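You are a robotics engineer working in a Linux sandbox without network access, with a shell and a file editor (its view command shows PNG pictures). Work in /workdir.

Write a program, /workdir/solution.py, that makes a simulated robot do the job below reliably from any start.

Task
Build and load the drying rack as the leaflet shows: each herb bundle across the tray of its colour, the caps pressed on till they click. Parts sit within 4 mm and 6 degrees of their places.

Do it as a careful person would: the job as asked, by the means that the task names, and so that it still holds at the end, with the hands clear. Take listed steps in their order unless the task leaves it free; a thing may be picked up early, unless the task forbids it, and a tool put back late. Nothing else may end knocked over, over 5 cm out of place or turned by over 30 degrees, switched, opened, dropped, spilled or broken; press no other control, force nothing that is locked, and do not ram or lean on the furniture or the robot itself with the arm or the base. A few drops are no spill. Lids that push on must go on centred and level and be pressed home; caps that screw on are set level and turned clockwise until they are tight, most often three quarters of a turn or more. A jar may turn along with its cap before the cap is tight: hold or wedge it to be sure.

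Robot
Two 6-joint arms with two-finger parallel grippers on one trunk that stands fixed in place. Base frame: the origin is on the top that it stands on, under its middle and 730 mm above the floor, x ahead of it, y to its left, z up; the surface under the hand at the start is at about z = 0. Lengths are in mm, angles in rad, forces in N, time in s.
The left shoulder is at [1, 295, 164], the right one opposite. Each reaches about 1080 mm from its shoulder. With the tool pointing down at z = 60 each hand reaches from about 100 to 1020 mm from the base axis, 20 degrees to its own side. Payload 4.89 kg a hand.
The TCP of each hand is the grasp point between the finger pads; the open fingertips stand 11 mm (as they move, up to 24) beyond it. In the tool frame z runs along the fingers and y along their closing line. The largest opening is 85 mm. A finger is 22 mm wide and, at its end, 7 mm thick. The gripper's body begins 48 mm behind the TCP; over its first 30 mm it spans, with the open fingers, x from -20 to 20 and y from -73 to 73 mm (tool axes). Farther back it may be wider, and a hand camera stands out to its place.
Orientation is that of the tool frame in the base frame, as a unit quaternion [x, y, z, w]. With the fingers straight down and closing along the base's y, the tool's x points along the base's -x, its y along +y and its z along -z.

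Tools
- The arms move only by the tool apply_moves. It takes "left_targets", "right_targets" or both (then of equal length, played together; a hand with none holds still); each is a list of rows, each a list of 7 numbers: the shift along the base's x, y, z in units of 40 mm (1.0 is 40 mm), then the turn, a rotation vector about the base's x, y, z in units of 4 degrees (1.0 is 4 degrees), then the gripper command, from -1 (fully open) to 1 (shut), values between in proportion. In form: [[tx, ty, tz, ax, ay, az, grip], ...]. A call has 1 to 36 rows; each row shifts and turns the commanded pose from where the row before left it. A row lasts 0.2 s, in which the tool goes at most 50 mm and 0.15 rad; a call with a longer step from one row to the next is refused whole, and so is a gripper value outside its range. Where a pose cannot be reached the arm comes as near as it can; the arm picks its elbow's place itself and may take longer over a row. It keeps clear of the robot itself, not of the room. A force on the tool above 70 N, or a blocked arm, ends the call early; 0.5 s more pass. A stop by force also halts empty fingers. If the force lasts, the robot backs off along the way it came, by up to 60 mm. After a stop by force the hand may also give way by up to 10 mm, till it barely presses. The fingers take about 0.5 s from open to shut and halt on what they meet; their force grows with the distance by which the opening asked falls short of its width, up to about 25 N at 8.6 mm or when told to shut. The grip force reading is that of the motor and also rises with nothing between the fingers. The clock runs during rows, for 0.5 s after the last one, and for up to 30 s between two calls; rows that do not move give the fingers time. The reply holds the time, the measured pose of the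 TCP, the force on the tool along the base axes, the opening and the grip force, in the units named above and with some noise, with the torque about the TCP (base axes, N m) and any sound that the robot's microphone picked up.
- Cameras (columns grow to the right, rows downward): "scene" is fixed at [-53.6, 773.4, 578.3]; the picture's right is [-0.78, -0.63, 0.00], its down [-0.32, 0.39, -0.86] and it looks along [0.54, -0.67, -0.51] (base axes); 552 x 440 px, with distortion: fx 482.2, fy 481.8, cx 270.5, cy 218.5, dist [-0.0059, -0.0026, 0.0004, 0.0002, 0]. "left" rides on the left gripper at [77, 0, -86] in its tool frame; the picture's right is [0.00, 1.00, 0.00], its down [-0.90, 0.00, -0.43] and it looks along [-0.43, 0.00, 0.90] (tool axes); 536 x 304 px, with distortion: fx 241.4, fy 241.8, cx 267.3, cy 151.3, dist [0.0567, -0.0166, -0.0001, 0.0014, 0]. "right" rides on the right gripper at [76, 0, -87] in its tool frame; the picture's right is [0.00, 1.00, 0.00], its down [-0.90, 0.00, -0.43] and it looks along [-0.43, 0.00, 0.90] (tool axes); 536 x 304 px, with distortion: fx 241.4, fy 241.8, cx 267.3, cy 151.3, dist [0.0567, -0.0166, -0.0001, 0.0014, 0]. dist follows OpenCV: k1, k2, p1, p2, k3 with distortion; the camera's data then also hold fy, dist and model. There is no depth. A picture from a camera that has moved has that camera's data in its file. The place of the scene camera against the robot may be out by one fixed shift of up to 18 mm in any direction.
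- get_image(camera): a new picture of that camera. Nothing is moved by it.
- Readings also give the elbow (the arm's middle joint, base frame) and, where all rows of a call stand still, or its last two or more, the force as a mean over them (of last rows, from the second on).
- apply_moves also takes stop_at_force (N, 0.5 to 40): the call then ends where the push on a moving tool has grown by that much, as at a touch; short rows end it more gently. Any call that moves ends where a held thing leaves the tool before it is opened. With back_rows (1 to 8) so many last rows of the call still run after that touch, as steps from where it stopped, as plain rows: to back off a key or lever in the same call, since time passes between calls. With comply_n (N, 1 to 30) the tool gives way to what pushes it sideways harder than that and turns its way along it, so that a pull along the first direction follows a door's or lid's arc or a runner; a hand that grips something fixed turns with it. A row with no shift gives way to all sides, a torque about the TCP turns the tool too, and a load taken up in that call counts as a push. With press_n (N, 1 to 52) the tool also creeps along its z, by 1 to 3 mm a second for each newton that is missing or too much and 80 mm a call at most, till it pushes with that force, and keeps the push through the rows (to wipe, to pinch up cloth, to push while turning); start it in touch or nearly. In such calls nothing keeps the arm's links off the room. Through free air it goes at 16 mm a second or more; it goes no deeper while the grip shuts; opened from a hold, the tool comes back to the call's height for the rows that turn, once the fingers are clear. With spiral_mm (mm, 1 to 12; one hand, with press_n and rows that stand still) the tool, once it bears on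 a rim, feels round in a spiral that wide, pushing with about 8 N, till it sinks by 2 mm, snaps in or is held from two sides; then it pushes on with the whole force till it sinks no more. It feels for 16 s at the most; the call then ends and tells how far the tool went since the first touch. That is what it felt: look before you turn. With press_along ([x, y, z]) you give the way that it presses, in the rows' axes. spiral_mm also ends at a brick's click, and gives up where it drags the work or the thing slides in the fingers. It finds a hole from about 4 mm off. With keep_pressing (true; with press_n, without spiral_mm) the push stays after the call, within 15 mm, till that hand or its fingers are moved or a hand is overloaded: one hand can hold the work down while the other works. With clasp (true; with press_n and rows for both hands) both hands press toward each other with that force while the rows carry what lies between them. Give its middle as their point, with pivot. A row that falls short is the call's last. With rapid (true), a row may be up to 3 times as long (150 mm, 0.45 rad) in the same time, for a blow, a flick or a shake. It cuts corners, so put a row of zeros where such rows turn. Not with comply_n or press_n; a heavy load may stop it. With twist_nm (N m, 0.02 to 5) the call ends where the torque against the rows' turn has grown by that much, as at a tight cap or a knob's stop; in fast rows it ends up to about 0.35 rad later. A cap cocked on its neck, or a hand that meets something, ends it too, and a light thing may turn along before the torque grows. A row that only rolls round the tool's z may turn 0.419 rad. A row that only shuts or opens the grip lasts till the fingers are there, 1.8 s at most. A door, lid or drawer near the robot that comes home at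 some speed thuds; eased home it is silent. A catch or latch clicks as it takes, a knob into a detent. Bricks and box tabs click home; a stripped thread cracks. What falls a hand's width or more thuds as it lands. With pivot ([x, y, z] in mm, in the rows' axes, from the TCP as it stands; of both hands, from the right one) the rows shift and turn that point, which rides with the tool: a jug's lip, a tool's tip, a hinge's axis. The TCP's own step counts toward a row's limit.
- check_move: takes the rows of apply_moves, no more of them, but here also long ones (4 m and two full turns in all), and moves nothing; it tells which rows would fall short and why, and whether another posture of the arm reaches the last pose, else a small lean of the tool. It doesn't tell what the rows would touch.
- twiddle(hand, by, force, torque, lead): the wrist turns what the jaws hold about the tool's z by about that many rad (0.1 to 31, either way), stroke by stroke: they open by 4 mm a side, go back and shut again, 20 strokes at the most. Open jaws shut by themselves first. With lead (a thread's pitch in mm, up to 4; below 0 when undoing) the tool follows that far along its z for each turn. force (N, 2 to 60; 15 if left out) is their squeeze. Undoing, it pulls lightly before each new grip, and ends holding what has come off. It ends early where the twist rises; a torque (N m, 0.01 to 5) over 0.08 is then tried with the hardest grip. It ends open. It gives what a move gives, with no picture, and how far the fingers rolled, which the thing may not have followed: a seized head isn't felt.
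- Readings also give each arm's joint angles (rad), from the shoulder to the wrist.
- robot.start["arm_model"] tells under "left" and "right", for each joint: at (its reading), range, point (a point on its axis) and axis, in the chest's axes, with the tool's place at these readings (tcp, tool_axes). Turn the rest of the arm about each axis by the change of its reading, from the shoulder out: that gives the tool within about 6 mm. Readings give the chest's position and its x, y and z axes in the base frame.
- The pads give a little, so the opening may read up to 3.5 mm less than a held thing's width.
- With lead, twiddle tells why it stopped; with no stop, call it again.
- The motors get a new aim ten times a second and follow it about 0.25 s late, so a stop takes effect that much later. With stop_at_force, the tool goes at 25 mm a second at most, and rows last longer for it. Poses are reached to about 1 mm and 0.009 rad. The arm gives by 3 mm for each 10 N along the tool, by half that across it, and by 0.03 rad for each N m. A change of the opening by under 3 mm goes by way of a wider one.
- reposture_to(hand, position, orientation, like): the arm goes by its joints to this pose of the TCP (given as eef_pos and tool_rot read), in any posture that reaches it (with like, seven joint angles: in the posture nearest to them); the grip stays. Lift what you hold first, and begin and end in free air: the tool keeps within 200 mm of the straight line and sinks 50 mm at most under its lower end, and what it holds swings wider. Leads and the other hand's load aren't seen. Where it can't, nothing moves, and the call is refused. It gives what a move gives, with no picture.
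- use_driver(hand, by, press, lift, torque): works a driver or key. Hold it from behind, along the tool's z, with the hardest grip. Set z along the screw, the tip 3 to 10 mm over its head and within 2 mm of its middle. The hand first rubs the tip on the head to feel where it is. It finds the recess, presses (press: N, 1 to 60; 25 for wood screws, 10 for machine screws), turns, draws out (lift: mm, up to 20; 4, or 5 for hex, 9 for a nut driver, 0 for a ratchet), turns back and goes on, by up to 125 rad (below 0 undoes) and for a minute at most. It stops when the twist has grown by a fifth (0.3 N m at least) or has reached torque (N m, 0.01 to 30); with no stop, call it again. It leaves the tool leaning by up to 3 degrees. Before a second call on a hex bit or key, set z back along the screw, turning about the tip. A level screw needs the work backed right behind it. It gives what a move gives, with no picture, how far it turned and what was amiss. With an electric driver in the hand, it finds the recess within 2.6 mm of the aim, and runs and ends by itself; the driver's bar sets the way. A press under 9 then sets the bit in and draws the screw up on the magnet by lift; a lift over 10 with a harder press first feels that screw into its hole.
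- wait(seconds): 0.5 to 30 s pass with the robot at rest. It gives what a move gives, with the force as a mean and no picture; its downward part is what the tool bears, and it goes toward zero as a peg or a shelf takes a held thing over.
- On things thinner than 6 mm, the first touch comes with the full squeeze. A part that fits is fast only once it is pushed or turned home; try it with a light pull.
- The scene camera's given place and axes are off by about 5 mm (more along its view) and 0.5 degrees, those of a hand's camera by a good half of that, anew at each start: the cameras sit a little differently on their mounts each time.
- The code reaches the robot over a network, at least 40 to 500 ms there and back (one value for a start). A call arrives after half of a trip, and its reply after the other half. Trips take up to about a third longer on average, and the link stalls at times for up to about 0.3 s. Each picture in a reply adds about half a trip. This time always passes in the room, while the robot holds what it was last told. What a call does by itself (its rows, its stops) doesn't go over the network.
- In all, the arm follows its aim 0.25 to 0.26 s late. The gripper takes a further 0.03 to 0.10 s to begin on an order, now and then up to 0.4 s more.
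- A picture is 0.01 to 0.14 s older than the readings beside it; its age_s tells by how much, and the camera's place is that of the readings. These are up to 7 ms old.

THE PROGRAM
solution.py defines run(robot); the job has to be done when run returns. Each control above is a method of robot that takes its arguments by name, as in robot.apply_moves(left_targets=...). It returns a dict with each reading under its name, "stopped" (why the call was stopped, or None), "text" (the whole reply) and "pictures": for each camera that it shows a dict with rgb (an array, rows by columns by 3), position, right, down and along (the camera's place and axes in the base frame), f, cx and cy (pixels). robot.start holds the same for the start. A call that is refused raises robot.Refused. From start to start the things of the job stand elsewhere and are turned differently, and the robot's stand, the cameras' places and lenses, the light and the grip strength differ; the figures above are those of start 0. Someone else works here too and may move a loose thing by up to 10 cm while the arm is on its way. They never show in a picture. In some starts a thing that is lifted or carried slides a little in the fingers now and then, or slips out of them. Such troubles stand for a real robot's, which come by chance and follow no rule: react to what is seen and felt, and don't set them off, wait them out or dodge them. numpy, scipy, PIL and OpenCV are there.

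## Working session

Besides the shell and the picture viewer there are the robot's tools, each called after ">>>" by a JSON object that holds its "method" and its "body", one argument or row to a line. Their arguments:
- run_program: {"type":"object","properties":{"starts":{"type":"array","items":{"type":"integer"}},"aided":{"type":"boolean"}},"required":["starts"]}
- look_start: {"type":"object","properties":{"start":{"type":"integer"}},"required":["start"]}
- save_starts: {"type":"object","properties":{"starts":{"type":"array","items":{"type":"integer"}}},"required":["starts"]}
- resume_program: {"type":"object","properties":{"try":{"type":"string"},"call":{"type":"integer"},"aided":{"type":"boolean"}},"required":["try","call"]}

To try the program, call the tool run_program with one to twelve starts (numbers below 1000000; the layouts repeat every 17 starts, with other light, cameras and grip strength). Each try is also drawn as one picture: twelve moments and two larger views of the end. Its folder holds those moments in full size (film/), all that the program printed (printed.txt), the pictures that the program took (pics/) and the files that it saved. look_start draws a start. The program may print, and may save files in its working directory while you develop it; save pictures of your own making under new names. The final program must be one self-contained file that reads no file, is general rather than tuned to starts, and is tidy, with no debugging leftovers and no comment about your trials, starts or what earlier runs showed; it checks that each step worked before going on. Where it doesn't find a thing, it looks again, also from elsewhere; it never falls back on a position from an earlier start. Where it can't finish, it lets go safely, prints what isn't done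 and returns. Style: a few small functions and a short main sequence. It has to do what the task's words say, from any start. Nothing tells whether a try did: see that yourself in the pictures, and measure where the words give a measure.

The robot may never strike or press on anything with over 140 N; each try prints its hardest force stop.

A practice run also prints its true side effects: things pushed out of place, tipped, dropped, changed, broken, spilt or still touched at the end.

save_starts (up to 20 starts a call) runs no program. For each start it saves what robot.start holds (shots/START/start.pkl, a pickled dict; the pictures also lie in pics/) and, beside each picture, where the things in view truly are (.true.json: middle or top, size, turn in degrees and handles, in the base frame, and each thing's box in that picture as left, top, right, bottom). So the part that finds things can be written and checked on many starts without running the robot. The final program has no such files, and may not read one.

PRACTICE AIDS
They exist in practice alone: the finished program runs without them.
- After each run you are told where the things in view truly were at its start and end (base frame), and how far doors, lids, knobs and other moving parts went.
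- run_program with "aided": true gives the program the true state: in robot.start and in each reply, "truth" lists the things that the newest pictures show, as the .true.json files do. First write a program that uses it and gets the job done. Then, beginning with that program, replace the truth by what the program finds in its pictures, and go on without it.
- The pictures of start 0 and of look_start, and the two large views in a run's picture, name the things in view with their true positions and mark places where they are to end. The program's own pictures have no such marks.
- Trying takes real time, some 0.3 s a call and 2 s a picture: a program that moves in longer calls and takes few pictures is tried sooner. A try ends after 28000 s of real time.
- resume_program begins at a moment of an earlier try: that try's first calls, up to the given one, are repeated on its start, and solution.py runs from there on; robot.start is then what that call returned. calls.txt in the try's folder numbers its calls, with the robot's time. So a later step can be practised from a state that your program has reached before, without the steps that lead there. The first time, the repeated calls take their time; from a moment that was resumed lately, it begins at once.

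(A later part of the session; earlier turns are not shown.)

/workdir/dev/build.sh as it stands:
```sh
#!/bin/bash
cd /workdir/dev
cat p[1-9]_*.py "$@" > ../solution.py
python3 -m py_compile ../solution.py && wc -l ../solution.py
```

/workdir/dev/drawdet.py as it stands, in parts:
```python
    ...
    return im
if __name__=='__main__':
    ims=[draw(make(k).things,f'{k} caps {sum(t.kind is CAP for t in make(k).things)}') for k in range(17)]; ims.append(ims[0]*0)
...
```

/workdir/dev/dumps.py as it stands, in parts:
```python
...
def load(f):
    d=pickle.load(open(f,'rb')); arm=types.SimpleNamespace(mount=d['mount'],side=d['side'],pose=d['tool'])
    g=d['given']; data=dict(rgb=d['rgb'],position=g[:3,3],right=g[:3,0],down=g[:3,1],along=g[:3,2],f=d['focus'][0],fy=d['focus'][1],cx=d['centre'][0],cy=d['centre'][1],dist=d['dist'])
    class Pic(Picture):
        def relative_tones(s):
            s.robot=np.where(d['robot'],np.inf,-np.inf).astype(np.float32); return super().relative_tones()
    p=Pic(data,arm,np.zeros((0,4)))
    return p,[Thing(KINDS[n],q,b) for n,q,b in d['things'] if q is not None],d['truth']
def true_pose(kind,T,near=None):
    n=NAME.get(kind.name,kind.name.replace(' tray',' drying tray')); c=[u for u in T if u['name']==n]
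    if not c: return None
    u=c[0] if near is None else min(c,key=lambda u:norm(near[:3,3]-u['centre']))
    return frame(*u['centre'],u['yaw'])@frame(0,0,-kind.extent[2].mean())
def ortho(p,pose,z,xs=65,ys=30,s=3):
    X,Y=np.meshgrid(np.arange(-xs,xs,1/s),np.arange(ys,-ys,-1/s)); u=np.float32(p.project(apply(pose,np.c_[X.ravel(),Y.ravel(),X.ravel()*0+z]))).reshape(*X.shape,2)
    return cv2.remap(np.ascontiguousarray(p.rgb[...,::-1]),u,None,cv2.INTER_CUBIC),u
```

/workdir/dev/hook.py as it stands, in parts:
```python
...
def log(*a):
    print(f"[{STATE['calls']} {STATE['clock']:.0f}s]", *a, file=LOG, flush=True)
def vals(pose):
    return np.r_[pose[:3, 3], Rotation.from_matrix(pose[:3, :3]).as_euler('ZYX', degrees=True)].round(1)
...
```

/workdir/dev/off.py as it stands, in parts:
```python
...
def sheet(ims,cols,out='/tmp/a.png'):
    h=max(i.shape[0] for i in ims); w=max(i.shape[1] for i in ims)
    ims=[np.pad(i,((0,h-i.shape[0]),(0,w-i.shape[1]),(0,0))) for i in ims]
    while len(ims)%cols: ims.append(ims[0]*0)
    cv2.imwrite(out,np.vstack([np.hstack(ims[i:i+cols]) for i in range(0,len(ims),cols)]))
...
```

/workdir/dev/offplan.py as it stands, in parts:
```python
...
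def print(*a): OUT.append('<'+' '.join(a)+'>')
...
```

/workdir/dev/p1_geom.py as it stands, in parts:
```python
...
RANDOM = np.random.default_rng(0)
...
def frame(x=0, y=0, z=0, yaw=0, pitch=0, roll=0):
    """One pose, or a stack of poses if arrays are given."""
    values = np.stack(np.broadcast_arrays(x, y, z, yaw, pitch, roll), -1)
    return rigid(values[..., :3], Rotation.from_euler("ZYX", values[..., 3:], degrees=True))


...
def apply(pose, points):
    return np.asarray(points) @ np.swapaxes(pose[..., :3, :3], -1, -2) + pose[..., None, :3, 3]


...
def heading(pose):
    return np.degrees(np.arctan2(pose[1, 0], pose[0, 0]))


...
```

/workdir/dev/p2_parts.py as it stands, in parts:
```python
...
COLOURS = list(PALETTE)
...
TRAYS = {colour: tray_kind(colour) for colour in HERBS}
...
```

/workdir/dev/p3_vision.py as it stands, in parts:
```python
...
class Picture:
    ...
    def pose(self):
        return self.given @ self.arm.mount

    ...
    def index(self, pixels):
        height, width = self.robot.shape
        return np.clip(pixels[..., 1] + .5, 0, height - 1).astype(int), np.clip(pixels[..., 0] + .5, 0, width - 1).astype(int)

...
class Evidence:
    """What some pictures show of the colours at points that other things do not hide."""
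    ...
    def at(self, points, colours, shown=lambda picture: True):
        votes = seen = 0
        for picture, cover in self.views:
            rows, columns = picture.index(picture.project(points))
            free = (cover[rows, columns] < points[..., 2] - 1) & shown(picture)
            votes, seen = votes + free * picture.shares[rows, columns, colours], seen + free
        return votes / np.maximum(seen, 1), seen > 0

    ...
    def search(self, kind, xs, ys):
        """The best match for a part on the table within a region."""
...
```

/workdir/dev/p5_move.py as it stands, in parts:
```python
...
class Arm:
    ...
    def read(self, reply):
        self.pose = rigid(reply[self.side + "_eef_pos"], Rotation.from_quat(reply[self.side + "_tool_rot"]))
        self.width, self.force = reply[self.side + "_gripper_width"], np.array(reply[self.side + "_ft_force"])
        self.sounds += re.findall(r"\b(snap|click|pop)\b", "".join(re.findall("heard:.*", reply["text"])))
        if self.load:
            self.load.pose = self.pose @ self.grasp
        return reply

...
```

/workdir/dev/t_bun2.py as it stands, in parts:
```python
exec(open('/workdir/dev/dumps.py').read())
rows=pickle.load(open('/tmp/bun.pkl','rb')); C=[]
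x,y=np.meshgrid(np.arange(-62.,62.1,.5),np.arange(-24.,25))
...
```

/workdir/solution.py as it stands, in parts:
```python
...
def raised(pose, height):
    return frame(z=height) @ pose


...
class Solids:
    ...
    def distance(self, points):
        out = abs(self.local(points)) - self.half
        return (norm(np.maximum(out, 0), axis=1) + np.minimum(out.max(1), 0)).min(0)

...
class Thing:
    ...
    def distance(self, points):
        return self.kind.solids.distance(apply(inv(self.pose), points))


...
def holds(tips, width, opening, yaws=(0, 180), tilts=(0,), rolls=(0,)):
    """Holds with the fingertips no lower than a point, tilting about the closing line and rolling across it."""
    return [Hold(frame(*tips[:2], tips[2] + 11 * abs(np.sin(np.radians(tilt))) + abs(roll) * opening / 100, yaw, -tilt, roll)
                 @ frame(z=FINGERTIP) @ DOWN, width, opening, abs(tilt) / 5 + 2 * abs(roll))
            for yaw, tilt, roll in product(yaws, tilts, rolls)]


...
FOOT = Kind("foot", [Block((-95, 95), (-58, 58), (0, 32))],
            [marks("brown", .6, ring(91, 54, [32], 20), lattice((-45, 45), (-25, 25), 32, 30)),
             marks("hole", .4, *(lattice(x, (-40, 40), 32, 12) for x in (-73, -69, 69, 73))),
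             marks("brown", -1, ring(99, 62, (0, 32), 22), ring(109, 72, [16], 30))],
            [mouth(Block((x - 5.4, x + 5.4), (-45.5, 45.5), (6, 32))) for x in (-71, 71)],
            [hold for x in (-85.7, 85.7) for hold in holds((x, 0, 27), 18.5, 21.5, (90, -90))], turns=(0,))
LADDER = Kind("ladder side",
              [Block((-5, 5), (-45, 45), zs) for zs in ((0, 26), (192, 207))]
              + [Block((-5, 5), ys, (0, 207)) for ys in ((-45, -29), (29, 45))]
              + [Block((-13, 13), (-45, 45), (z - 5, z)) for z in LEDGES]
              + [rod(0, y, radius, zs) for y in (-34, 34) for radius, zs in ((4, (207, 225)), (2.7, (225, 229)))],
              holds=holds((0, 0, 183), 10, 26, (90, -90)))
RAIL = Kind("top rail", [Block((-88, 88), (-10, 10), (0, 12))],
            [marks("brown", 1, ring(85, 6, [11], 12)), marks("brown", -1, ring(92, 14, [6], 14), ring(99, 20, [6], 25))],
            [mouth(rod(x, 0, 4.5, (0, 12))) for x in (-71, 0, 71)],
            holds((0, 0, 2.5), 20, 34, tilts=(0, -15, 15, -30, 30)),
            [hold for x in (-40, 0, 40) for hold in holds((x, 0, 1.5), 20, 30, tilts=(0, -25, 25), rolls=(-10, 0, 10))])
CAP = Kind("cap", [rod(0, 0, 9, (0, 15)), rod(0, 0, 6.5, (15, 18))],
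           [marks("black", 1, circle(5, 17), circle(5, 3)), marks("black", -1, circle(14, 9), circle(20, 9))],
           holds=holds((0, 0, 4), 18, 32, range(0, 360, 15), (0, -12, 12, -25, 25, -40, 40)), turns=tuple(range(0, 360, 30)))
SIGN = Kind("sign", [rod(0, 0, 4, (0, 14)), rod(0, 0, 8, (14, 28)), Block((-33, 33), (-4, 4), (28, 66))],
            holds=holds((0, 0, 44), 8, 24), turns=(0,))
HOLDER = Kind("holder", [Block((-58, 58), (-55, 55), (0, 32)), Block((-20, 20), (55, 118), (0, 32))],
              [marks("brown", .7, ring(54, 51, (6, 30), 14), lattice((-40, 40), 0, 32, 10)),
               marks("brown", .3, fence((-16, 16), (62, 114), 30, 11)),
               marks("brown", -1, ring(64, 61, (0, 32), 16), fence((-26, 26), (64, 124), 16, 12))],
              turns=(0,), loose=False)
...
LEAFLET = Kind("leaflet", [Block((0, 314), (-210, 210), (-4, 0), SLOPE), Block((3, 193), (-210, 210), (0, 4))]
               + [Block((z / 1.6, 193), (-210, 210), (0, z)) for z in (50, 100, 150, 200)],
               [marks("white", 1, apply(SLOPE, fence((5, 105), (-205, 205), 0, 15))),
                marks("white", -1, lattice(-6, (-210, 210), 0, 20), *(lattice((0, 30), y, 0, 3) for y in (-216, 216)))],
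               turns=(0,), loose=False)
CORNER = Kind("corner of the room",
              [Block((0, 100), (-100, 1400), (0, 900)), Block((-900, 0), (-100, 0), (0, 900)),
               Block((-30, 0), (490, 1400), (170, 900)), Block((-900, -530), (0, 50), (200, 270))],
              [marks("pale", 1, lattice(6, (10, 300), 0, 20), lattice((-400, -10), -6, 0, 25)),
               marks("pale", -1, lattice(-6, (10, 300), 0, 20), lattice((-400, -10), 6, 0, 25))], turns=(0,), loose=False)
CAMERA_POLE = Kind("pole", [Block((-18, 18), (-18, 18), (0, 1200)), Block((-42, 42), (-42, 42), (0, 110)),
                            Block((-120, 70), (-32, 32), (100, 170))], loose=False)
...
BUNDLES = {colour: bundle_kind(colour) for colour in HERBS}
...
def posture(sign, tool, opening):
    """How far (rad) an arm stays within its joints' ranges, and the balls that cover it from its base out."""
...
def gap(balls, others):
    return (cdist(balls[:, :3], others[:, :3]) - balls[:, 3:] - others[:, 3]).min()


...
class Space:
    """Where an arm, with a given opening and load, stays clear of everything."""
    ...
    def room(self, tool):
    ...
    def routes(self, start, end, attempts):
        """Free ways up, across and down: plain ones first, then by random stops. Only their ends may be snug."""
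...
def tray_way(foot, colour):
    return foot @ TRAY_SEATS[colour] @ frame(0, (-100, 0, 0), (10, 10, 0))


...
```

```bash
cd /workdir/dev; cat > t_bun4.py <<'E'
exec(open('/workdir/dev/dumps.py').read())
rows=pickle.load(open('/tmp/bun.pkl','rb')); C=[]
for n,r in rows.items():
    for f,v in r:
        p,th,T=load(f); b=next(t for t in th if t.kind.name==n); tp=true_pose(b.kind,T)
        if tp is None: continue
        if (inv(tp)@b.pose)[0,0]<0: b.pose=b.pose@frame(yaw=180)
        p.shares=p.shares.astype(np.float16)
        C.append((n,v[2]>2,b,tp,Evidence([p],[o for o in th if o is not b and o.kind not in TRAYS.values()]),p))
def bal(bundle, evidence, Z=14, cap=.5):
    x, y = np.meshgrid(np.arange(-57., 58), np.arange(-24., 25))
    for _ in range(6):
        points = apply(bundle.pose, np.dstack([x, y, 0 * x + Z]))
        votes, seen = zip(*(evidence.at(points, colour) for colour in bundle.kind.tint))
        share = np.where(seen[0], sum(votes), (abs(x) < 50) & (abs(y) < 16))
        mask = cv2.morphologyEx(np.pad(np.uint8(share>.5), 9), cv2.MORPH_CLOSE, np.ones((7, 9)))[9:-9, 9:-9]
        patch = cv2.moments(cv2.morphologyEx(mask, cv2.MORPH_OPEN, np.ones((7, 7))))
        filled = np.minimum(share[12:-12].mean(0) / cap, 1)
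        if patch["m00"]:
            turn = np.degrees(np.arctan2(2 * patch["mu11"], patch["mu20"] - patch["mu02"])) / 2
            bundle.pose = bundle.pose @ frame((filled[-14:].sum()-filled[:14].sum())/2, patch["m01"] / patch["m00"] - 24, 0, turn)
def rep(name,f):
    R={}
    for n,tray,b,tp,ev,p in C:
        t=copy(b); t.pose=t.pose@frame(*RANDOM.normal(0,2,2)); f(t,ev); e=inv(tp)@t.pose; R.setdefault((n,tray),[]).append((e[0,3],e[1,3],heading(e)))
    for i in range(3): print(f'{name:10s}','xyw'[i],' '.join(f'{np.array(E)[:,i].mean():5.1f}±{np.array(E)[:,i].std():.1f}/{abs(np.array(E)[:,i]).max():.1f}' for E in R.values()))
    return R
if __name__=='__main__':
    print(list(rep('old',balance)))
    for Z in (12,14): 
        for cap in (.3,.6): rep(f'{Z} {cap}',lambda t,ev:bal(t,ev,Z,cap))
    ims=[]
    for n,tray,b,tp,ev,p in [c for c in C if c[0].startswith('mint')][::3]:
        o,u=ortho(p,tp,12,64,22,2.4); g=np.float32(p.shares[...,b.kind.tint].sum(2)); ims+=[np.vstack([o,np.dstack([cv2.remap(g,u,None,1)*255]*3).clip(0,255).astype(np.uint8)])]
    sheet(ims[:10],5)
E
python3 t_bun4.py
```

```text
old        x   2.1±1.4/3.9   3.0±1.8/7.0  -1.5±2.1/6.6  -1.2±2.4/6.6   0.2±0.8/1.3  -0.3±2.6/5.3   0.0±1.2/2.1  -1.4±2.3/4.4
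old        y  -0.1±0.7/1.6  -0.3±0.5/1.4  -0.3±0.6/1.9  -0.6±0.6/1.9   0.1±1.0/1.4   0.2±0.8/1.4  -0.4±0.8/1.6   0.2±0.5/0.9
old        w   0.5±0.4/1.3   0.5±0.5/1.5   0.4±0.5/1.6   0.4±0.5/1.7   0.4±0.4/1.1   0.5±1.0/3.9  -0.4±1.4/3.8   0.2±0.7/1.3
[('mint bundle', np.False_), ('mint bundle', np.True_), ('chamomile bundle', np.False_), ('chamomile bundle', np.True_), ('rose bundle', np.False_), ('rose bundle', np.True_), ('lavender bundle', np.False_), ('lavender bundle', np.True_)]
12 0.3     x   1.9±1.1/3.4   2.5±1.4/5.7  -0.9±1.7/5.5  -0.6±1.2/4.1  -0.1±0.7/1.5  -0.4±1.5/4.1   0.2±1.0/2.2  -0.2±1.6/3.1
12 0.3     y  -0.2±0.7/1.7  -0.3±0.5/1.4  -0.3±0.5/1.9  -0.6±0.6/1.8   0.1±0.9/1.2   0.2±0.8/1.5  -0.4±0.7/1.5   0.2±0.5/0.9
12 0.3     w   0.4±0.4/1.2   0.5±0.5/1.7   0.4±0.4/1.3   0.4±0.4/1.3   0.2±0.5/1.0   0.6±1.0/3.5  -0.3±1.4/3.6   0.2±0.5/1.1
12 0.6     x   2.0±1.1/3.4   2.7±1.6/6.1  -1.1±1.6/5.6  -0.7±0.9/2.9   0.3±0.9/1.6  -0.2±1.3/3.7   0.3±0.8/1.9  -0.2±1.6/3.0
12 0.6     y  -0.2±0.7/1.6  -0.3±0.5/1.3  -0.2±0.5/1.7  -0.6±0.6/1.7   0.1±0.9/1.3   0.2±0.8/1.9  -0.4±0.8/1.5   0.2±0.4/1.0
12 0.6     w   0.4±0.4/1.1   0.5±0.5/1.7   0.4±0.4/1.1   0.4±0.5/2.0   0.3±0.4/0.8   0.5±1.0/2.7  -0.2±1.2/3.0   0.2±0.5/1.0
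14 0.3     x   1.7±1.0/3.0   2.1±1.0/4.2  -0.6±1.2/3.7  -0.6±0.9/3.0   0.1±1.3/2.4  -0.2±1.3/3.5   0.6±0.6/1.5   0.1±1.4/2.8
14 0.3     y  -0.2±0.7/1.7  -0.3±0.5/1.3  -0.2±0.6/1.6  -0.6±0.6/1.9   0.0±0.9/1.5   0.2±0.8/1.4  -0.3±0.7/1.2   0.2±0.5/0.9
14 0.3     w   0.5±0.4/1.2   0.5±0.4/1.6   0.4±0.5/1.6   0.4±0.5/1.9   0.4±0.3/0.8   0.5±1.1/3.8  -0.3±1.1/2.8   0.2±0.6/1.0
14 0.6     x   1.7±1.0/3.1   2.3±1.1/4.9  -0.7±1.2/3.7  -0.7±0.7/2.4   0.4±1.6/2.6   0.1±1.1/2.8   0.7±0.6/1.4   0.1±1.4/2.5
14 0.6     y  -0.2±0.7/1.6  -0.3±0.5/1.3  -0.2±0.6/1.7  -0.6±0.6/1.8   0.1±0.9/1.1   0.2±0.8/1.5  -0.3±0.6/1.1   0.2±0.5/1.1
14 0.6     w   0.6±0.3/1.1   0.5±0.4/1.5   0.4±0.5/1.4   0.5±0.5/1.9   0.3±0.5/0.9   0.5±1.2/4.5  -0.0±0.6/1.1   0.3±0.5/1.1
```

View /tmp/a.png

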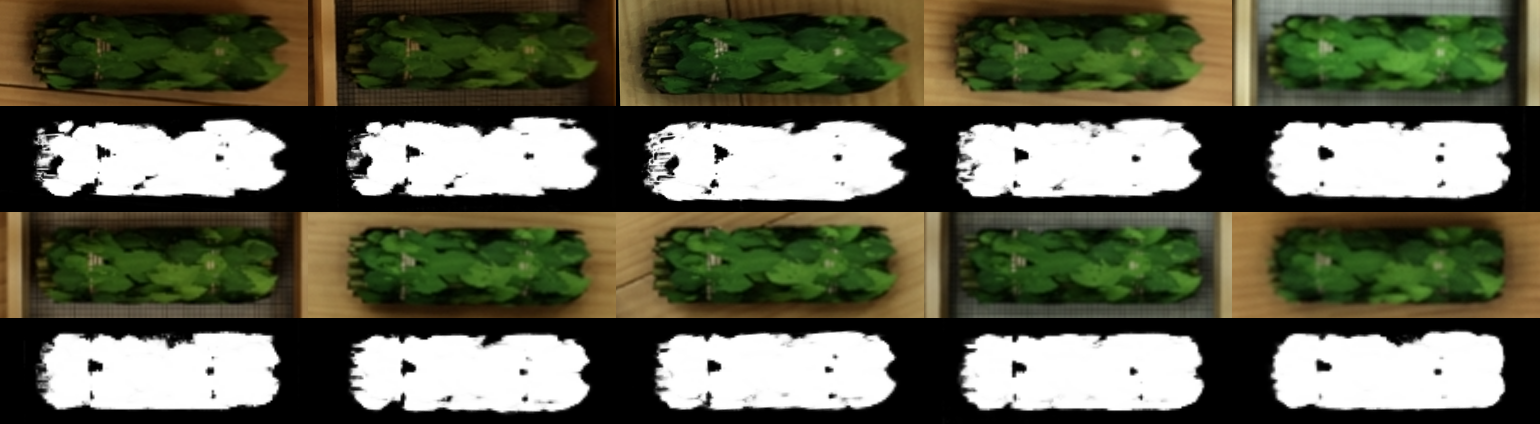

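```bash
cd /workdir/dev; cat > t_bun5.py <<'E'
__name__='x'; exec(open('/workdir/dev/t_bun4.py').read())
from scipy.ndimage import gaussian_filter1d as gf
P={}
def ties(b,ev,Z=17,cols=('table','shade','pale'),half=7,sg=1.5,first=bal):
    first(b,ev)
    x,y=np.meshgrid(np.arange(-6,6.1,.25),np.arange(-half,half+1.))
    prof=0
    for s in (-25,25):
        pts=apply(b.pose,np.dstack([x+s,y,0*x+Z])); prof=prof+sum(ev.at(pts,COLOURS.index(c))[0] for c in cols).mean(0)
    prof=gf(np.float32(prof),sg*4,mode='nearest'); b.pose=b.pose@frame(x[0,prof.argmax()])
for cols in (('table','shade','pale'),('table','shade'),('table','shade','pale','brown')):
    for half in (7,12):
        R={}
        for n,tray,b,tp,ev,p in C:
            t=copy(b); ties(t,ev,cols=cols,half=half); R.setdefault((n,tray),[]).append((inv(tp)@t.pose)[0,3])
        print(cols,half,' '.join(f'{np.mean(E):5.1f}±{np.std(E):.1f}/{np.abs(E).max():.1f}' for E in R.values()))
E
python3 t_bun5.py
```

```text
('table', 'shade', 'pale') 7   1.5±1.4/3.8   1.0±1.4/3.1  -0.8±1.2/4.4  -0.4±0.6/1.6  -1.0±0.8/2.7  -0.7±0.9/2.4  -0.4±0.7/1.7  -0.8±1.1/2.7
('table', 'shade', 'pale') 12   1.4±1.4/3.8   0.8±1.3/3.0  -1.0±1.1/4.2  -0.7±0.6/1.8  -1.1±0.8/2.7  -0.8±0.9/2.6  -0.7±0.7/1.7  -1.1±1.0/2.5
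('table', 'shade') 7   1.4±1.3/3.3   1.0±1.4/3.1  -1.0±1.4/4.7  -0.7±0.7/2.2  -1.1±1.1/3.2  -0.3±1.5/4.0   0.2±1.0/2.2  -0.3±1.3/2.2
('table', 'shade') 12   1.1±1.6/3.3   0.7±1.3/3.0  -1.0±1.3/4.2  -0.7±0.6/1.9   0.3±3.6/8.1  -0.4±1.3/3.2  -0.4±0.5/1.4  -1.7±1.3/4.3
('table', 'shade', 'pale', 'brown') 7   1.8±2.1/6.2   1.4±1.4/5.8  -0.7±1.3/4.4  -0.3±0.6/1.4  -0.9±0.9/3.0  -0.8±0.9/2.4  -0.4±0.7/1.7  -0.8±1.1/2.7
('table', 'shade', 'pale', 'brown') 12  -2.7±1.9/6.7  -2.2±1.5/4.3  -0.9±1.1/4.2  -0.6±0.6/1.8  -0.9±1.0/3.0  -0.8±0.9/2.4  -0.7±0.8/1.7  -1.1±1.0/2.7
```

```bash
cd /workdir/runs; python3 - <<'E'
import glob,re,numpy as np
for f in sorted(glob.glob('01[45]_*/log.txt')):
    g=''
    for l in open(f):
        if 'grasp' in l: g=l.split('grasp')[1].split('[')[0].strip()
        m=re.search(r'load ([\d.]+) \[(.*?)\] err \[(.*?)\] yaw (\S+) truetilt (\d+)',l)
        if m:
            v=np.array(m[2].split(),float); e=np.array(m[3].split(),float)
            if (abs(v[:3]).max()>2.6 or abs(v[3:]).max()>2 or abs(e[2])>1.8 or abs(e[:2]).max()>2.6 or int(m[5])>1) and 'tray' not in g: print(f[:11],g,l.strip()[:130])
E
grep -v "head pan" 015_start6/log.txt | tail -32 | cut -c1-230; sed -n 606,616p 015_start6/calls.txt
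```

```text
014_start0/ cap right [224 403s]   load 0.65 [ 0.   0.1 -0.3 -0.  -0.1  0.2] err [ 48.2  65.7 249.3] yaw 44.9 truetilt 0 w 17.9 d013_load
014_start0/ cap right [305 522s]   load 0.61 [-0.5  0.2 -0.6  0.   0.2  0.1] err [ 37.5 -59.5  23.5] yaw -49.2 truetilt 0 w 18.2 d019_load
014_start1/ cap right [157 289s]   load 0.64 [-0.4  0.2 -0.2  0.   0.1  0.1] err [ 25.8 436.5 249. ] yaw -88.0 truetilt 0 w 18.2 d010_load
014_start11 cap right [203 389s]   load 0.65 [-1.  -0.6 -0.1 -0.   0.4 -0.2] err [-141.3   20.3   24. ] yaw 89.5 truetilt 0 w 17.4 d012_load
014_start11 cap right [245 476s]   load 0.56 [ 0.2  0.2  0.6  0.  -0.1  0.1] err [-141.1   21.    24.7] yaw -32.5 truetilt 0 w 18.2 d016_load
014_start13 cap right [229 427s]   load 0.62 [-0.1  0.2 -0.1  0.   0.   0.3] err [-1.7 67.1 24.3] yaw -30.0 truetilt 0 w 18.0 d014_load
014_start13 cap right [250 464s]   load 0.66 [ 0.3  0.5 -0.5 -0.  -0.   0. ] err [-2.1 68.1 23.1] yaw 8.6 truetilt 0 w 17.6 d016_load
014_start4/ ladder side left [78 155s]   load 0.78 [ 0.3 -1.1 -0.4 -0.  -0.2 -0.3] err [-0.7 -0.1 -1.9] yaw 0.2 truetilt 0 w 9.8 d002_load
014_start4/ cap right [204 366s]   load 0.56 [-0.1  0.  -0.1  0.   0.   0.1] err [ 0.  -0.6 -0.6] yaw 41.5 truetilt 2 w 18.2 d012_load
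014_start4/ cap right [289 506s]   load 0.6 [ 0.3  0.3 -0.  -0.  -0.2  0.1] err [-66.9  -4.5  24. ] yaw -78.5 truetilt 0 w 17.9 d017_load
015_start10 cap right [206 374s]   load 0.69 [ 0.5  0.4  0.1 -0.  -0.2  0.2] err [-198.    44.1  249.2] yaw 66.8 truetilt 0 w 17.5 d011_load
015_start10 cap right [227 406s]   load 0.62 [-0.1  0.1  0.  -0.   0.  -0. ] err [-65.7 -11.4 248.9] yaw 6.8 truetilt 0 w 17.7 d013_load
015_start12 cap right [195 370s]   load 0.62 [ 1.  -0.   0.7  0.   0.  -0. ] err [ 28.2 227.1 249.4] yaw 36.9 truetilt 0 w 17.8 d011_load
015_start12 cap right [237 437s]   load 0.68 [ 0.1  0.1  0.3 -0.  -0.4  0.2] err [-51.5 147.9  24.5] yaw 1.9 truetilt 0 w 17.5 d015_load
015_start14 cap right [203 378s]   load 0.71 [ 0.  -0.1  0.4 -0.   0.1 -0.2] err [-140.3   17.1   24.7] yaw -86.6 truetilt 0 w 17.5 d013_load
015_start14 cap right [248 450s]   load 0.67 [ 0.   0.3  0.2 -0.  -0.   0.1] err [-141.8   16.    24.7] yaw -22.3 truetilt 0 w 17.7 d017_load
015_start15 cap right [234 399s]   load 0.61 [ 0.4 -0.1 -0.3 -0.  -0.2 -0. ] err [-102.9  195.9  248.7] yaw 12.3 truetilt 0 w 17.5 d013_load
015_start15 cap right [289 483s]   load 0.49 [-0.1 -0.6 -1.1  0.   0.  -0.5] err [-156.6  -21.    23.1] yaw -12.5 truetilt 0 w 17.6 d017_load
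015_start16 cap right [219 414s]   load 0.62 [ 0.2 -0.1 -0.4 -0.   0.   0. ] err [ 56.1 304.5 248.1] yaw -72.3 truetilt 0 w 17.9 d012_load
015_start16 cap right [244 455s]   load 0.65 [ 0.   0.1 -0.6 -0.  -0.   0. ] err [-81.8 334.7 248.6] yaw 17.2 truetilt 0 w 18.0 d014_load
015_start2/ cap right [180 365s]   load 0.67 [ 0.8  0.   0.7 -0.  -0.1  0. ] err [-102.9  284.5  250.1] yaw -41.1 truetilt 0 w 17.6 d010_load
015_start2/ cap right [229 448s]   load 0.48 [ 0.4  0.3 -0.3 -0.  -0.2  0.2] err [-56.7 145.4  23.8] yaw 45.9 truetilt 0 w 17.5 d014_load
015_start21 cap right [294 566s]   load 0.67 [-0.1  0.1  0.3 -0.   0.   0.1] err [-67.6  -5.5  24.7] yaw -42.2 truetilt 0 w 18.0 d015_load
015_start21 cap right [319 611s]   load 0.73 [ 0.2 -0.3  0.4  0.  -0.2 -0.3] err [-68.3  -5.5  24.4] yaw -87.6 truetilt 0 w 17.8 d017_load
015_start5/ ladder side left [77 164s]   load 0.62 [-0.2 -0.5 -2.2 -0.2 -0.  -0.1] err [-0.1 -0.4  4.3] yaw 0.2 truetilt 0 w 9.9 d002_load
015_start6/ cap right [248 424s]   load 0.47 [ 0.5 -0.   0.2 -0.  -0.  -0. ] err [ 64.  167.5 249.7] yaw -74.7 truetilt 0 w 18.1 d013_load
015_start6/ cap right [274 464s]   load 0.62 [-0.1 -0.   0.1 -0.   0.1 -0. ] err [199.6 129.9 249.1] yaw 75.3 truetilt 0 w 17.6 d015_load
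015_start8/ top rail left [136 273s]   load 0.65 [ 0.7  0.2 -1.5 -0.  -0.7  0. ] err [ 0.3  0.4 -2.1] yaw 0.0 truetilt 0 w 20.0 d008_load
015_start8/ cap right [156 317s]   load 0.59 [ 0.2  0.4 -0.5 -0.  -0.1  0.2] err [-221.6  419.2  248.9] yaw -47.1 truetilt 0 w 17.4 d010_load
015_start8/ cap right [197 393s]   load 0.45 [ 1.1 -0.6 -0.1  0.  -0.3 -0.2] err [-142.3  -71.    24.1] yaw -29.2 truetilt 0 w 17.5 d014_load
015_start9/ cap right [203 380s]   load 0.74 [-0.3  0.1 -0.5 -0.   0.3  0.2] err [  -9.9 -143.    23. ] yaw -86.0 truetilt 0 w 17.9 d012_load
015_start9/ cap right [252 455s]   load 0.54 [ 0.3 -0.   0.3 -0.  -0.5 -0. ] err [ -10.  -142.5   23.8] yaw -18.0 truetilt 0 w 18.1 d016_load
[427 692s]   find mint bundle 8 OK [0.93, 1.0] 0.27 [ 150.2 -195.     0.    81.1] err [-2.8  0.  -4.5] yaw 0.1 truetilt 0 
[432 709s]   find mint bundle 1 OK [0.93, 1.0] 0.27 [ 153.2 -192.     0.    81.7] err [ 0.2  3.  -4.5] yaw 0.7 truetilt 0 d027_find
[437 717s]   touch0 5 True [-0.9 -0.9  1. ] [ 0.3 -0.4  1.6] 44.6
[442 722s]   grasp mint bundle right [ 11.4  -5.3  32.  180.  -30.  167. ] w 33.2
[450 736s]   touch 3 False [  84.3 -225.3   -1.8   86.1    0.4   -0.1] [0.  0.2 0.5] 33.2
[456 742s]   find mint bundle 1 OK [0.94, 1.0] 0.27 [ 445.2 -331.5    0.    67.6] err [ 1.2  2.5 -0.5] yaw 0.6 truetilt 0 d028_find
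[464 753s]   grasp mint bundle right [  6.1   0.   28.5 180.  -15.  180. ] w 31.8
[468 761s]   find green tray 1 OK [0.56, 0.6] 0.36 [ 161.5 -195.8    0.    81.3] err [-0.5  1.2  0. ] yaw 0.3 truetilt 0 d029_find
[473 768s]   touch 3 True [-235.9 -169.2    4.5   95.8    0.1    0.2] [-0.8 -0.6  1.5] 31.8
[479 774s]   find green tray 1 OK [0.75, 0.99] 0.4 [ 162.2 -195.2    0.    80.6] err [ 0.2  1.8 -0. ] yaw -0.4 truetilt 0 d030_find
[479 774s]   find mint bundle 1 OK [0.92, 1.0] 0.4 [ 149.7 -195.4    3.    81.1] err [-0.3  1.6 -1.5] yaw 0.1 truetilt 0 d031_find
[482 776s]   find mint bundle 1 OK [0.92, 1.0] 0.4 [ 150.5 -194.5    3.    80.7] err [ 0.5  2.5 -1.5] yaw -0.3 truetilt 0 d032_find
[490 787s]   grasp mint bundle right [  6.1   0.   28.5 180.  -15.  180. ] w 32.2
[494 791s]   find green tray 1 OK [0.62, 0.64] 0.35 [ 161.9 -195.5    0.    80.9] err [-0.1  1.5 -0. ] yaw -0.1 truetilt 0 d033_find
[496 795s]   touch 3 True [-235.8 -167.8    3.2   95.8    0.2   -0. ] [ 0.7 -0.4  1.5] 32.2
[502 801s]   find green tray 1 OK [0.75, 0.97] 0.4 [ 162.3 -195.5    0.    80.9] err [ 0.3  1.5 -0. ] yaw -0.1 truetilt 0 d034_find
[502 801s]   find mint bundle 1 OK [0.94, 1.0] 0.4 [ 150.8 -193.2    3.    81.6] err [ 0.8  1.8 -1.5] yaw 0.6 truetilt 0 d035_find
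[505 805s]   rack 0.59 [ 0.1  3.1 -0.6] err [ 0.   1.1 -0. ] yaw 0.3 truetilt 0 d036_rack
[508 810s]   find green tray 1 OK [0.95, 0.82] 0.33 [ 161.1 -195.2    0.    81.3] err [-0.9  1.8 -0. ] yaw 0.3 truetilt 0 d037_find
[514 819s]   grasp green tray right [  -0.   -60.8   27.9  -90.    22.  -180. ] w 16.2
[517 829s]    reply: the right upper arm leant on something, up to 4 N
[519 835s]   load 0.3 [-0.   0.3  0.4 -0.   0.   0.4] err [ 2.2  4.5 16. ] yaw -1.8 truetilt 23 w 16.2 d038_load
[524 841s]   touch 2.5 True [  -0.8 -106.8   56.3   -0.1    0.3    0.2] [-0.3  0.4 -0.7] 16.2
[526 843s] PRINT Trying again: the green tray caught on the rack
[532 856s]   touch 3 True [-223.7 -173.4   -0.7   96.7    0.1   -0.1] [0.1 0.2 1.4] 16.2
[563 903s]   find mint bundle 8 OK [0.79, 0.65] 0.27 [ 124.  -191.2    0.    80.8] err [-3.   1.8 -4.5] yaw -0.2 truetilt 0 
[568 918s]   find mint bundle 1 OK [0.95, 1.0] 0.27 [ 127.4 -189.2    0.    81.5] err [ 0.4  3.8 -4.5] yaw 0.5 truetilt 0 d039_find
[575 928s] PRINT Trying again: the fingers did not get the mint bundle
[608 984s]   find mint bundle 1 OK [0.94, 1.0] 0.27 [ 131.4 -189.6    0.    82.2] err [ 1.4  3.4 -4.5] yaw 1.2 truetilt 0 d040_find
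[614 992s]    reply: stopped in row 1 (right hand): the force on the tool passed its limit at 70 N (the readings are from after the stop); the commanded pose is now the measured one
[615 993s] PRINT Not finished: the fingers did not get the mint bundle
[615 993s] real time 1526.0795979499817
606 978.1 s check_move
607 983.9 s apply_moves
608 984.1 s get_image
609 985.3 s apply_moves
610 986.9 s apply_moves
611 987.9 s apply_moves
612 990.2 s apply_moves
613 991.2 s apply_moves
614 992.2 s apply_moves
615 993.2 s apply_moves
```

```bash
cd /workdir/dev; ./build.sh hook.py >/dev/null; cat > /tmp/t.py <<'E'
import os,sys; os.chdir('/tmp')
exec(open('/workdir/solution.py').read())
d=pickle.load(open('/workdir/runs/015_start6/d037_find.pkl','rb'))
kinds={k.name:k for k in [CAMERA_POLE,CORNER,LEAFLET,FOOT,RAIL,HOLDER,CAP,LADDER,SIGN,*TRAYS.values(),*BUNDLES.values()]}
th=[Thing(kinds[n],p,b) for n,p,b in d['things'] if p is not None]
for t in th[:3]+[t for t in th if t.kind is FOOT]: print(t.kind.name,vals(t.pose))
tray=next(t for t in th if t.kind is TRAYS['green']); foot=next(t for t in th if t.kind is FOOT); h=tray.kind.holds[1]
class A: sign=-1
sp=Space(A,0,[t for t in th if t is not tray],None,tray,inv(h.pose))
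r=next(sp.routes(raised(tray.pose@h.pose,70),tray_way(foot.pose,'green')[0]@h.pose,500))
for p in r[::max(1,len(r)//14)]:
    s,b=posture(-1,p,16); print(vals(p),round(sp.room(p)),'upper',b[6,:3].round(),b[15,:3].round(),'wrist',b[30,:3].round(), 'wall',round((sp.solids.distance(b[6:16,:3])-62).min()), 'self', round(gap(b[28:],b[:16])), round(gap(b[24:28],b[:12])))
E
python3 /tmp/t.py; grep -h "leant" ../runs/*/log.txt | cut -c1-150 | head; sed -n 388,393p ../runs/015_start6/calls.txt; sed -n 514,519p ../runs/015_start6/calls.txt;  grep -B6 -m1 leant ../runs/015_start6/log.txt | cut -c1-200
```

```text
pole [0. 0. 0. 0. 0. 0.]
corner of the room [ 750.4 -698.     0.     0.1    0.     0. ]
leaflet [538.   -9.6   0.   -0.4   0.    0. ]
foot [423.  -88.9   0.  -15.7   0.    0. ]
[ 221.2 -204.5  137.9   -8.7   22.   180. ] 11 upper [  26. -286.  164.] [-127. -325.  558.] wrist [ 211. -244.  401.] wall 121 self 124 104
[ 221.2 -204.5  177.9   -8.7   22.   180. ] 5 upper [  26. -286.  164.] [-145. -329.  551.] wrist [ 211. -244.  441.] wall 121 self 121 116
[ 221.2 -204.5  217.9   -8.7   22.   180. ] 9 upper [  26. -286.  164.] [-155. -332.  546.] wrist [ 211. -244.  481.] wall 121 self 125 130
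[ 221.2 -204.5  257.9   -8.7   22.   180. ] 31 upper [  26. -286.  164.] [-160. -333.  543.] wrist [ 211. -244.  521.] wall 121 self 137 145
[ 221.2 -204.5  297.9   -8.7   22.   180. ] 35 upper [  26. -286.  164.] [-161. -334.  543.] wrist [ 211. -244.  561.] wall 121 self 155 161
[ 232.  -205.2  297.9  -15.7   22.   180. ] 46 upper [  32. -285.  164.] [-157. -324.  542.] wrist [ 218. -251.  560.] wall 117 self 158 160
[ 242.8 -206.4  297.9  -22.6   22.   180. ] 57 upper [  38. -284.  164.] [-154. -315.  542.] wrist [ 224. -258.  558.] wall 114 self 161 159
[ 253.8 -208.   297.9  -29.5   22.   180. ] 67 upper [  44. -283.  164.] [-151. -306.  541.] wrist [ 229. -265.  556.] wall 111 self 164 158
[ 264.8 -210.2  297.9  -36.4   22.   180. ] 59 upper [  49. -282.  164.] [-149. -298.  540.] wrist [ 233. -272.  555.] wall 108 self 167 157
[ 275.9 -212.9  297.9  -43.4   22.   180. ] 53 upper [  55. -282.  164.] [-146. -290.  538.] wrist [ 236. -279.  552.] wall 105 self 171 156
[ 287.  -216.   297.9  -50.3   22.   180. ] 45 upper [  60. -282.  164.] [-144. -282.  537.] wrist [ 238. -286.  550.] wall 103 self 176 155
[ 298.1 -219.7  297.9  -57.2   22.  -180. ] 35 upper [  65. -282.  164.] [-142. -275.  535.] wrist [ 240. -292.  547.] wall 101 self 181 153
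[ 309.3 -223.9  297.9  -64.2   22.   180. ] 28 upper [  69. -282.  164.] [-140. -268.  534.] wrist [ 241. -298.  544.] wall 100 self 186 151
[ 320.4 -228.6  297.9  -71.1   22.   180. ] 28 upper [  74. -283.  164.] [-138. -261.  532.] wrist [ 242. -304.  541.] wall 98 self 191 150
[ 331.5 -233.9  297.9  -78.    22.   180. ] 27 upper [  78. -283.  164.] [-136. -255.  530.] wrist [ 242. -309.  537.] wall 97 self 195 148
[ 342.5 -239.6  297.9  -84.9   22.   180. ] 29 upper [  81. -284.  164.] [-134. -250.  529.] wrist [ 242. -313.  533.] wall 96 self 198 146
[ 353.4 -245.9  297.9  -91.9   22.   180. ] 34 upper [  85. -284.  164.] [-133. -245.  527.] wrist [ 242. -317.  529.] wall 95 self 202 144
[ 364.2 -252.7  297.9  -98.8   22.  -180. ] 33 upper [  88. -285.  164.] [-131. -240.  526.] wrist [ 243. -320.  524.] wall 95 self 207 142
[ 374.9 -260.   297.9 -105.7   22.  -180. ] 33 upper [  90. -285.  164.] [-129. -237.  525.] wrist [ 243. -323.  520.] wall 94 self 210 140
[ 374.9 -260.   262.4 -105.7   22.  -180. ] 17 upper [  90. -285.  164.] [-127. -237.  526.] wrist [ 243. -323.  484.] wall 94 self 190 126
[ 374.9 -260.   226.9 -105.7   22.  -180. ] 14 upper [  90. -285.  164.] [-121. -238.  530.] wrist [ 243. -323.  449.] wall 94 self 170 113
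[ 374.9 -260.   191.4 -105.7   22.  -180. ] 14 upper [  90. -285.  164.] [-110. -241.  536.] wrist [ 243. -323.  413.] wall 94 self 146 101
[ 374.9 -260.   155.9 -105.7   22.  -180. ] 14 upper [  90. -285.  164.] [ -92. -245.  546.] wrist [ 243. -323.  378.] wall 94 self 124 90
[ 374.9 -260.   120.4 -105.7   22.  -180. ] 14 upper [  90. -285.  164.] [ -66. -251.  558.] wrist [ 243. -323.  342.] wall 94 self 102 81
[ 374.9 -260.    84.9 -105.7   22.  -180. ] 14 upper [  90. -285.  164.] [ -29. -259.  571.] wrist [ 243. -323.  307.] wall 94 self 80 72
[347 599s]    reply: the right forearm leant on something, up to 13 N
[349 601s]    reply: the right forearm leant on something, up to 37 N | hardest press of base, trunk or arm so far: 37 N
[350 602s]    reply: the right forearm leant on something, up to 76 N | hardest press of base, trunk or arm so far: 75 N | stops so far: 1 | stopped i
[385 665s]    reply: the right forearm leant on something, up to 75 N | hardest press of base, trunk or arm so far: 75 N | stops so far: 2 | stopped i
[419 726s]    reply: the right forearm leant on something, up to 38 N | hardest press of base, trunk or arm so far: 75 N | stops so far: 2
[421 728s]    reply: the right forearm leant on something, up to 51 N | hardest press of base, trunk or arm so far: 75 N | stops so far: 2
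[422 730s]    reply: the right forearm leant on something, up to 78 N | hardest press of base, trunk or arm so far: 77 N | stops so far: 3 | stopped i
[457 792s]    reply: the right forearm leant on something, up to 41 N | hardest press of base, trunk or arm so far: 77 N | stops so far: 3
[459 794s]    reply: the right forearm leant on something, up to 62 N | hardest press of base, trunk or arm so far: 77 N | stops so far: 3
[460 796s]    reply: the right forearm leant on something, up to 80 N | hardest press of base, trunk or arm so far: 79 N | stops so far: 4 | stopped i
388 629.2 s apply_moves
389 630.7 s apply_moves
390 630.9 s check_move
391 637.3 s apply_moves
392 638.9 s apply_moves
393 640.0 s apply_moves
514 818.9 s apply_moves
515 821.0 s apply_moves
516 821.1 s check_move
517 829.0 s apply_moves
518 834.8 s apply_moves
519 834.9 s get_image
[363 587s]   rack 0.56 [0.1 1.1 0.2] err [ 0.1  1.2 -0. ] yaw -0.1 truetilt 0 d024_rack
[366 592s]   find green tray 1 OK [0.95, 0.82] 0.33 [ 164.8 -197.7    0.    81.6] err [-1.2  1.3  0. ] yaw 0.6 truetilt 0 d025_find
[377 606s]   grasp green tray right [  -0.   -60.8   27.9  -90.    22.  -180. ] w 15.9
[382 622s]   load 0.29 [ 0.1  0.6  0.4 -0.  -0.   0.1] err [ 0.2  2.5 10.8] yaw -0.1 truetilt 15 w 15.9 d026_load
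[384 625s]   touch 2.5 True [  -0.7 -108.6   58.2   -0.     0.2   -0. ] [-0.8  0.6 -0.2] 15.9
[388 629s] PRINT Trying again: the green tray caught on the rack
[391 637s]    reply: the right upper arm leant on something, up to 4 N
```

```bash
cd /workdir/runs/015_start6; ls film; python3 -c "
import cv2,glob,numpy as np
f=sorted(glob.glob('film/*.png')); cv2.imwrite('/tmp/a.png',np.hstack([cv2.imread(x) for x in (f[0],f[9],f[10])]))"
```

```text
00_0s.png
01_45s.png
02_83s.png
03_135s.png
04_174s.png
05_244s.png
06_318s.png
07_444s.png
08_549s.png
09_761s.png
10_889s.png
11_993s.png
```

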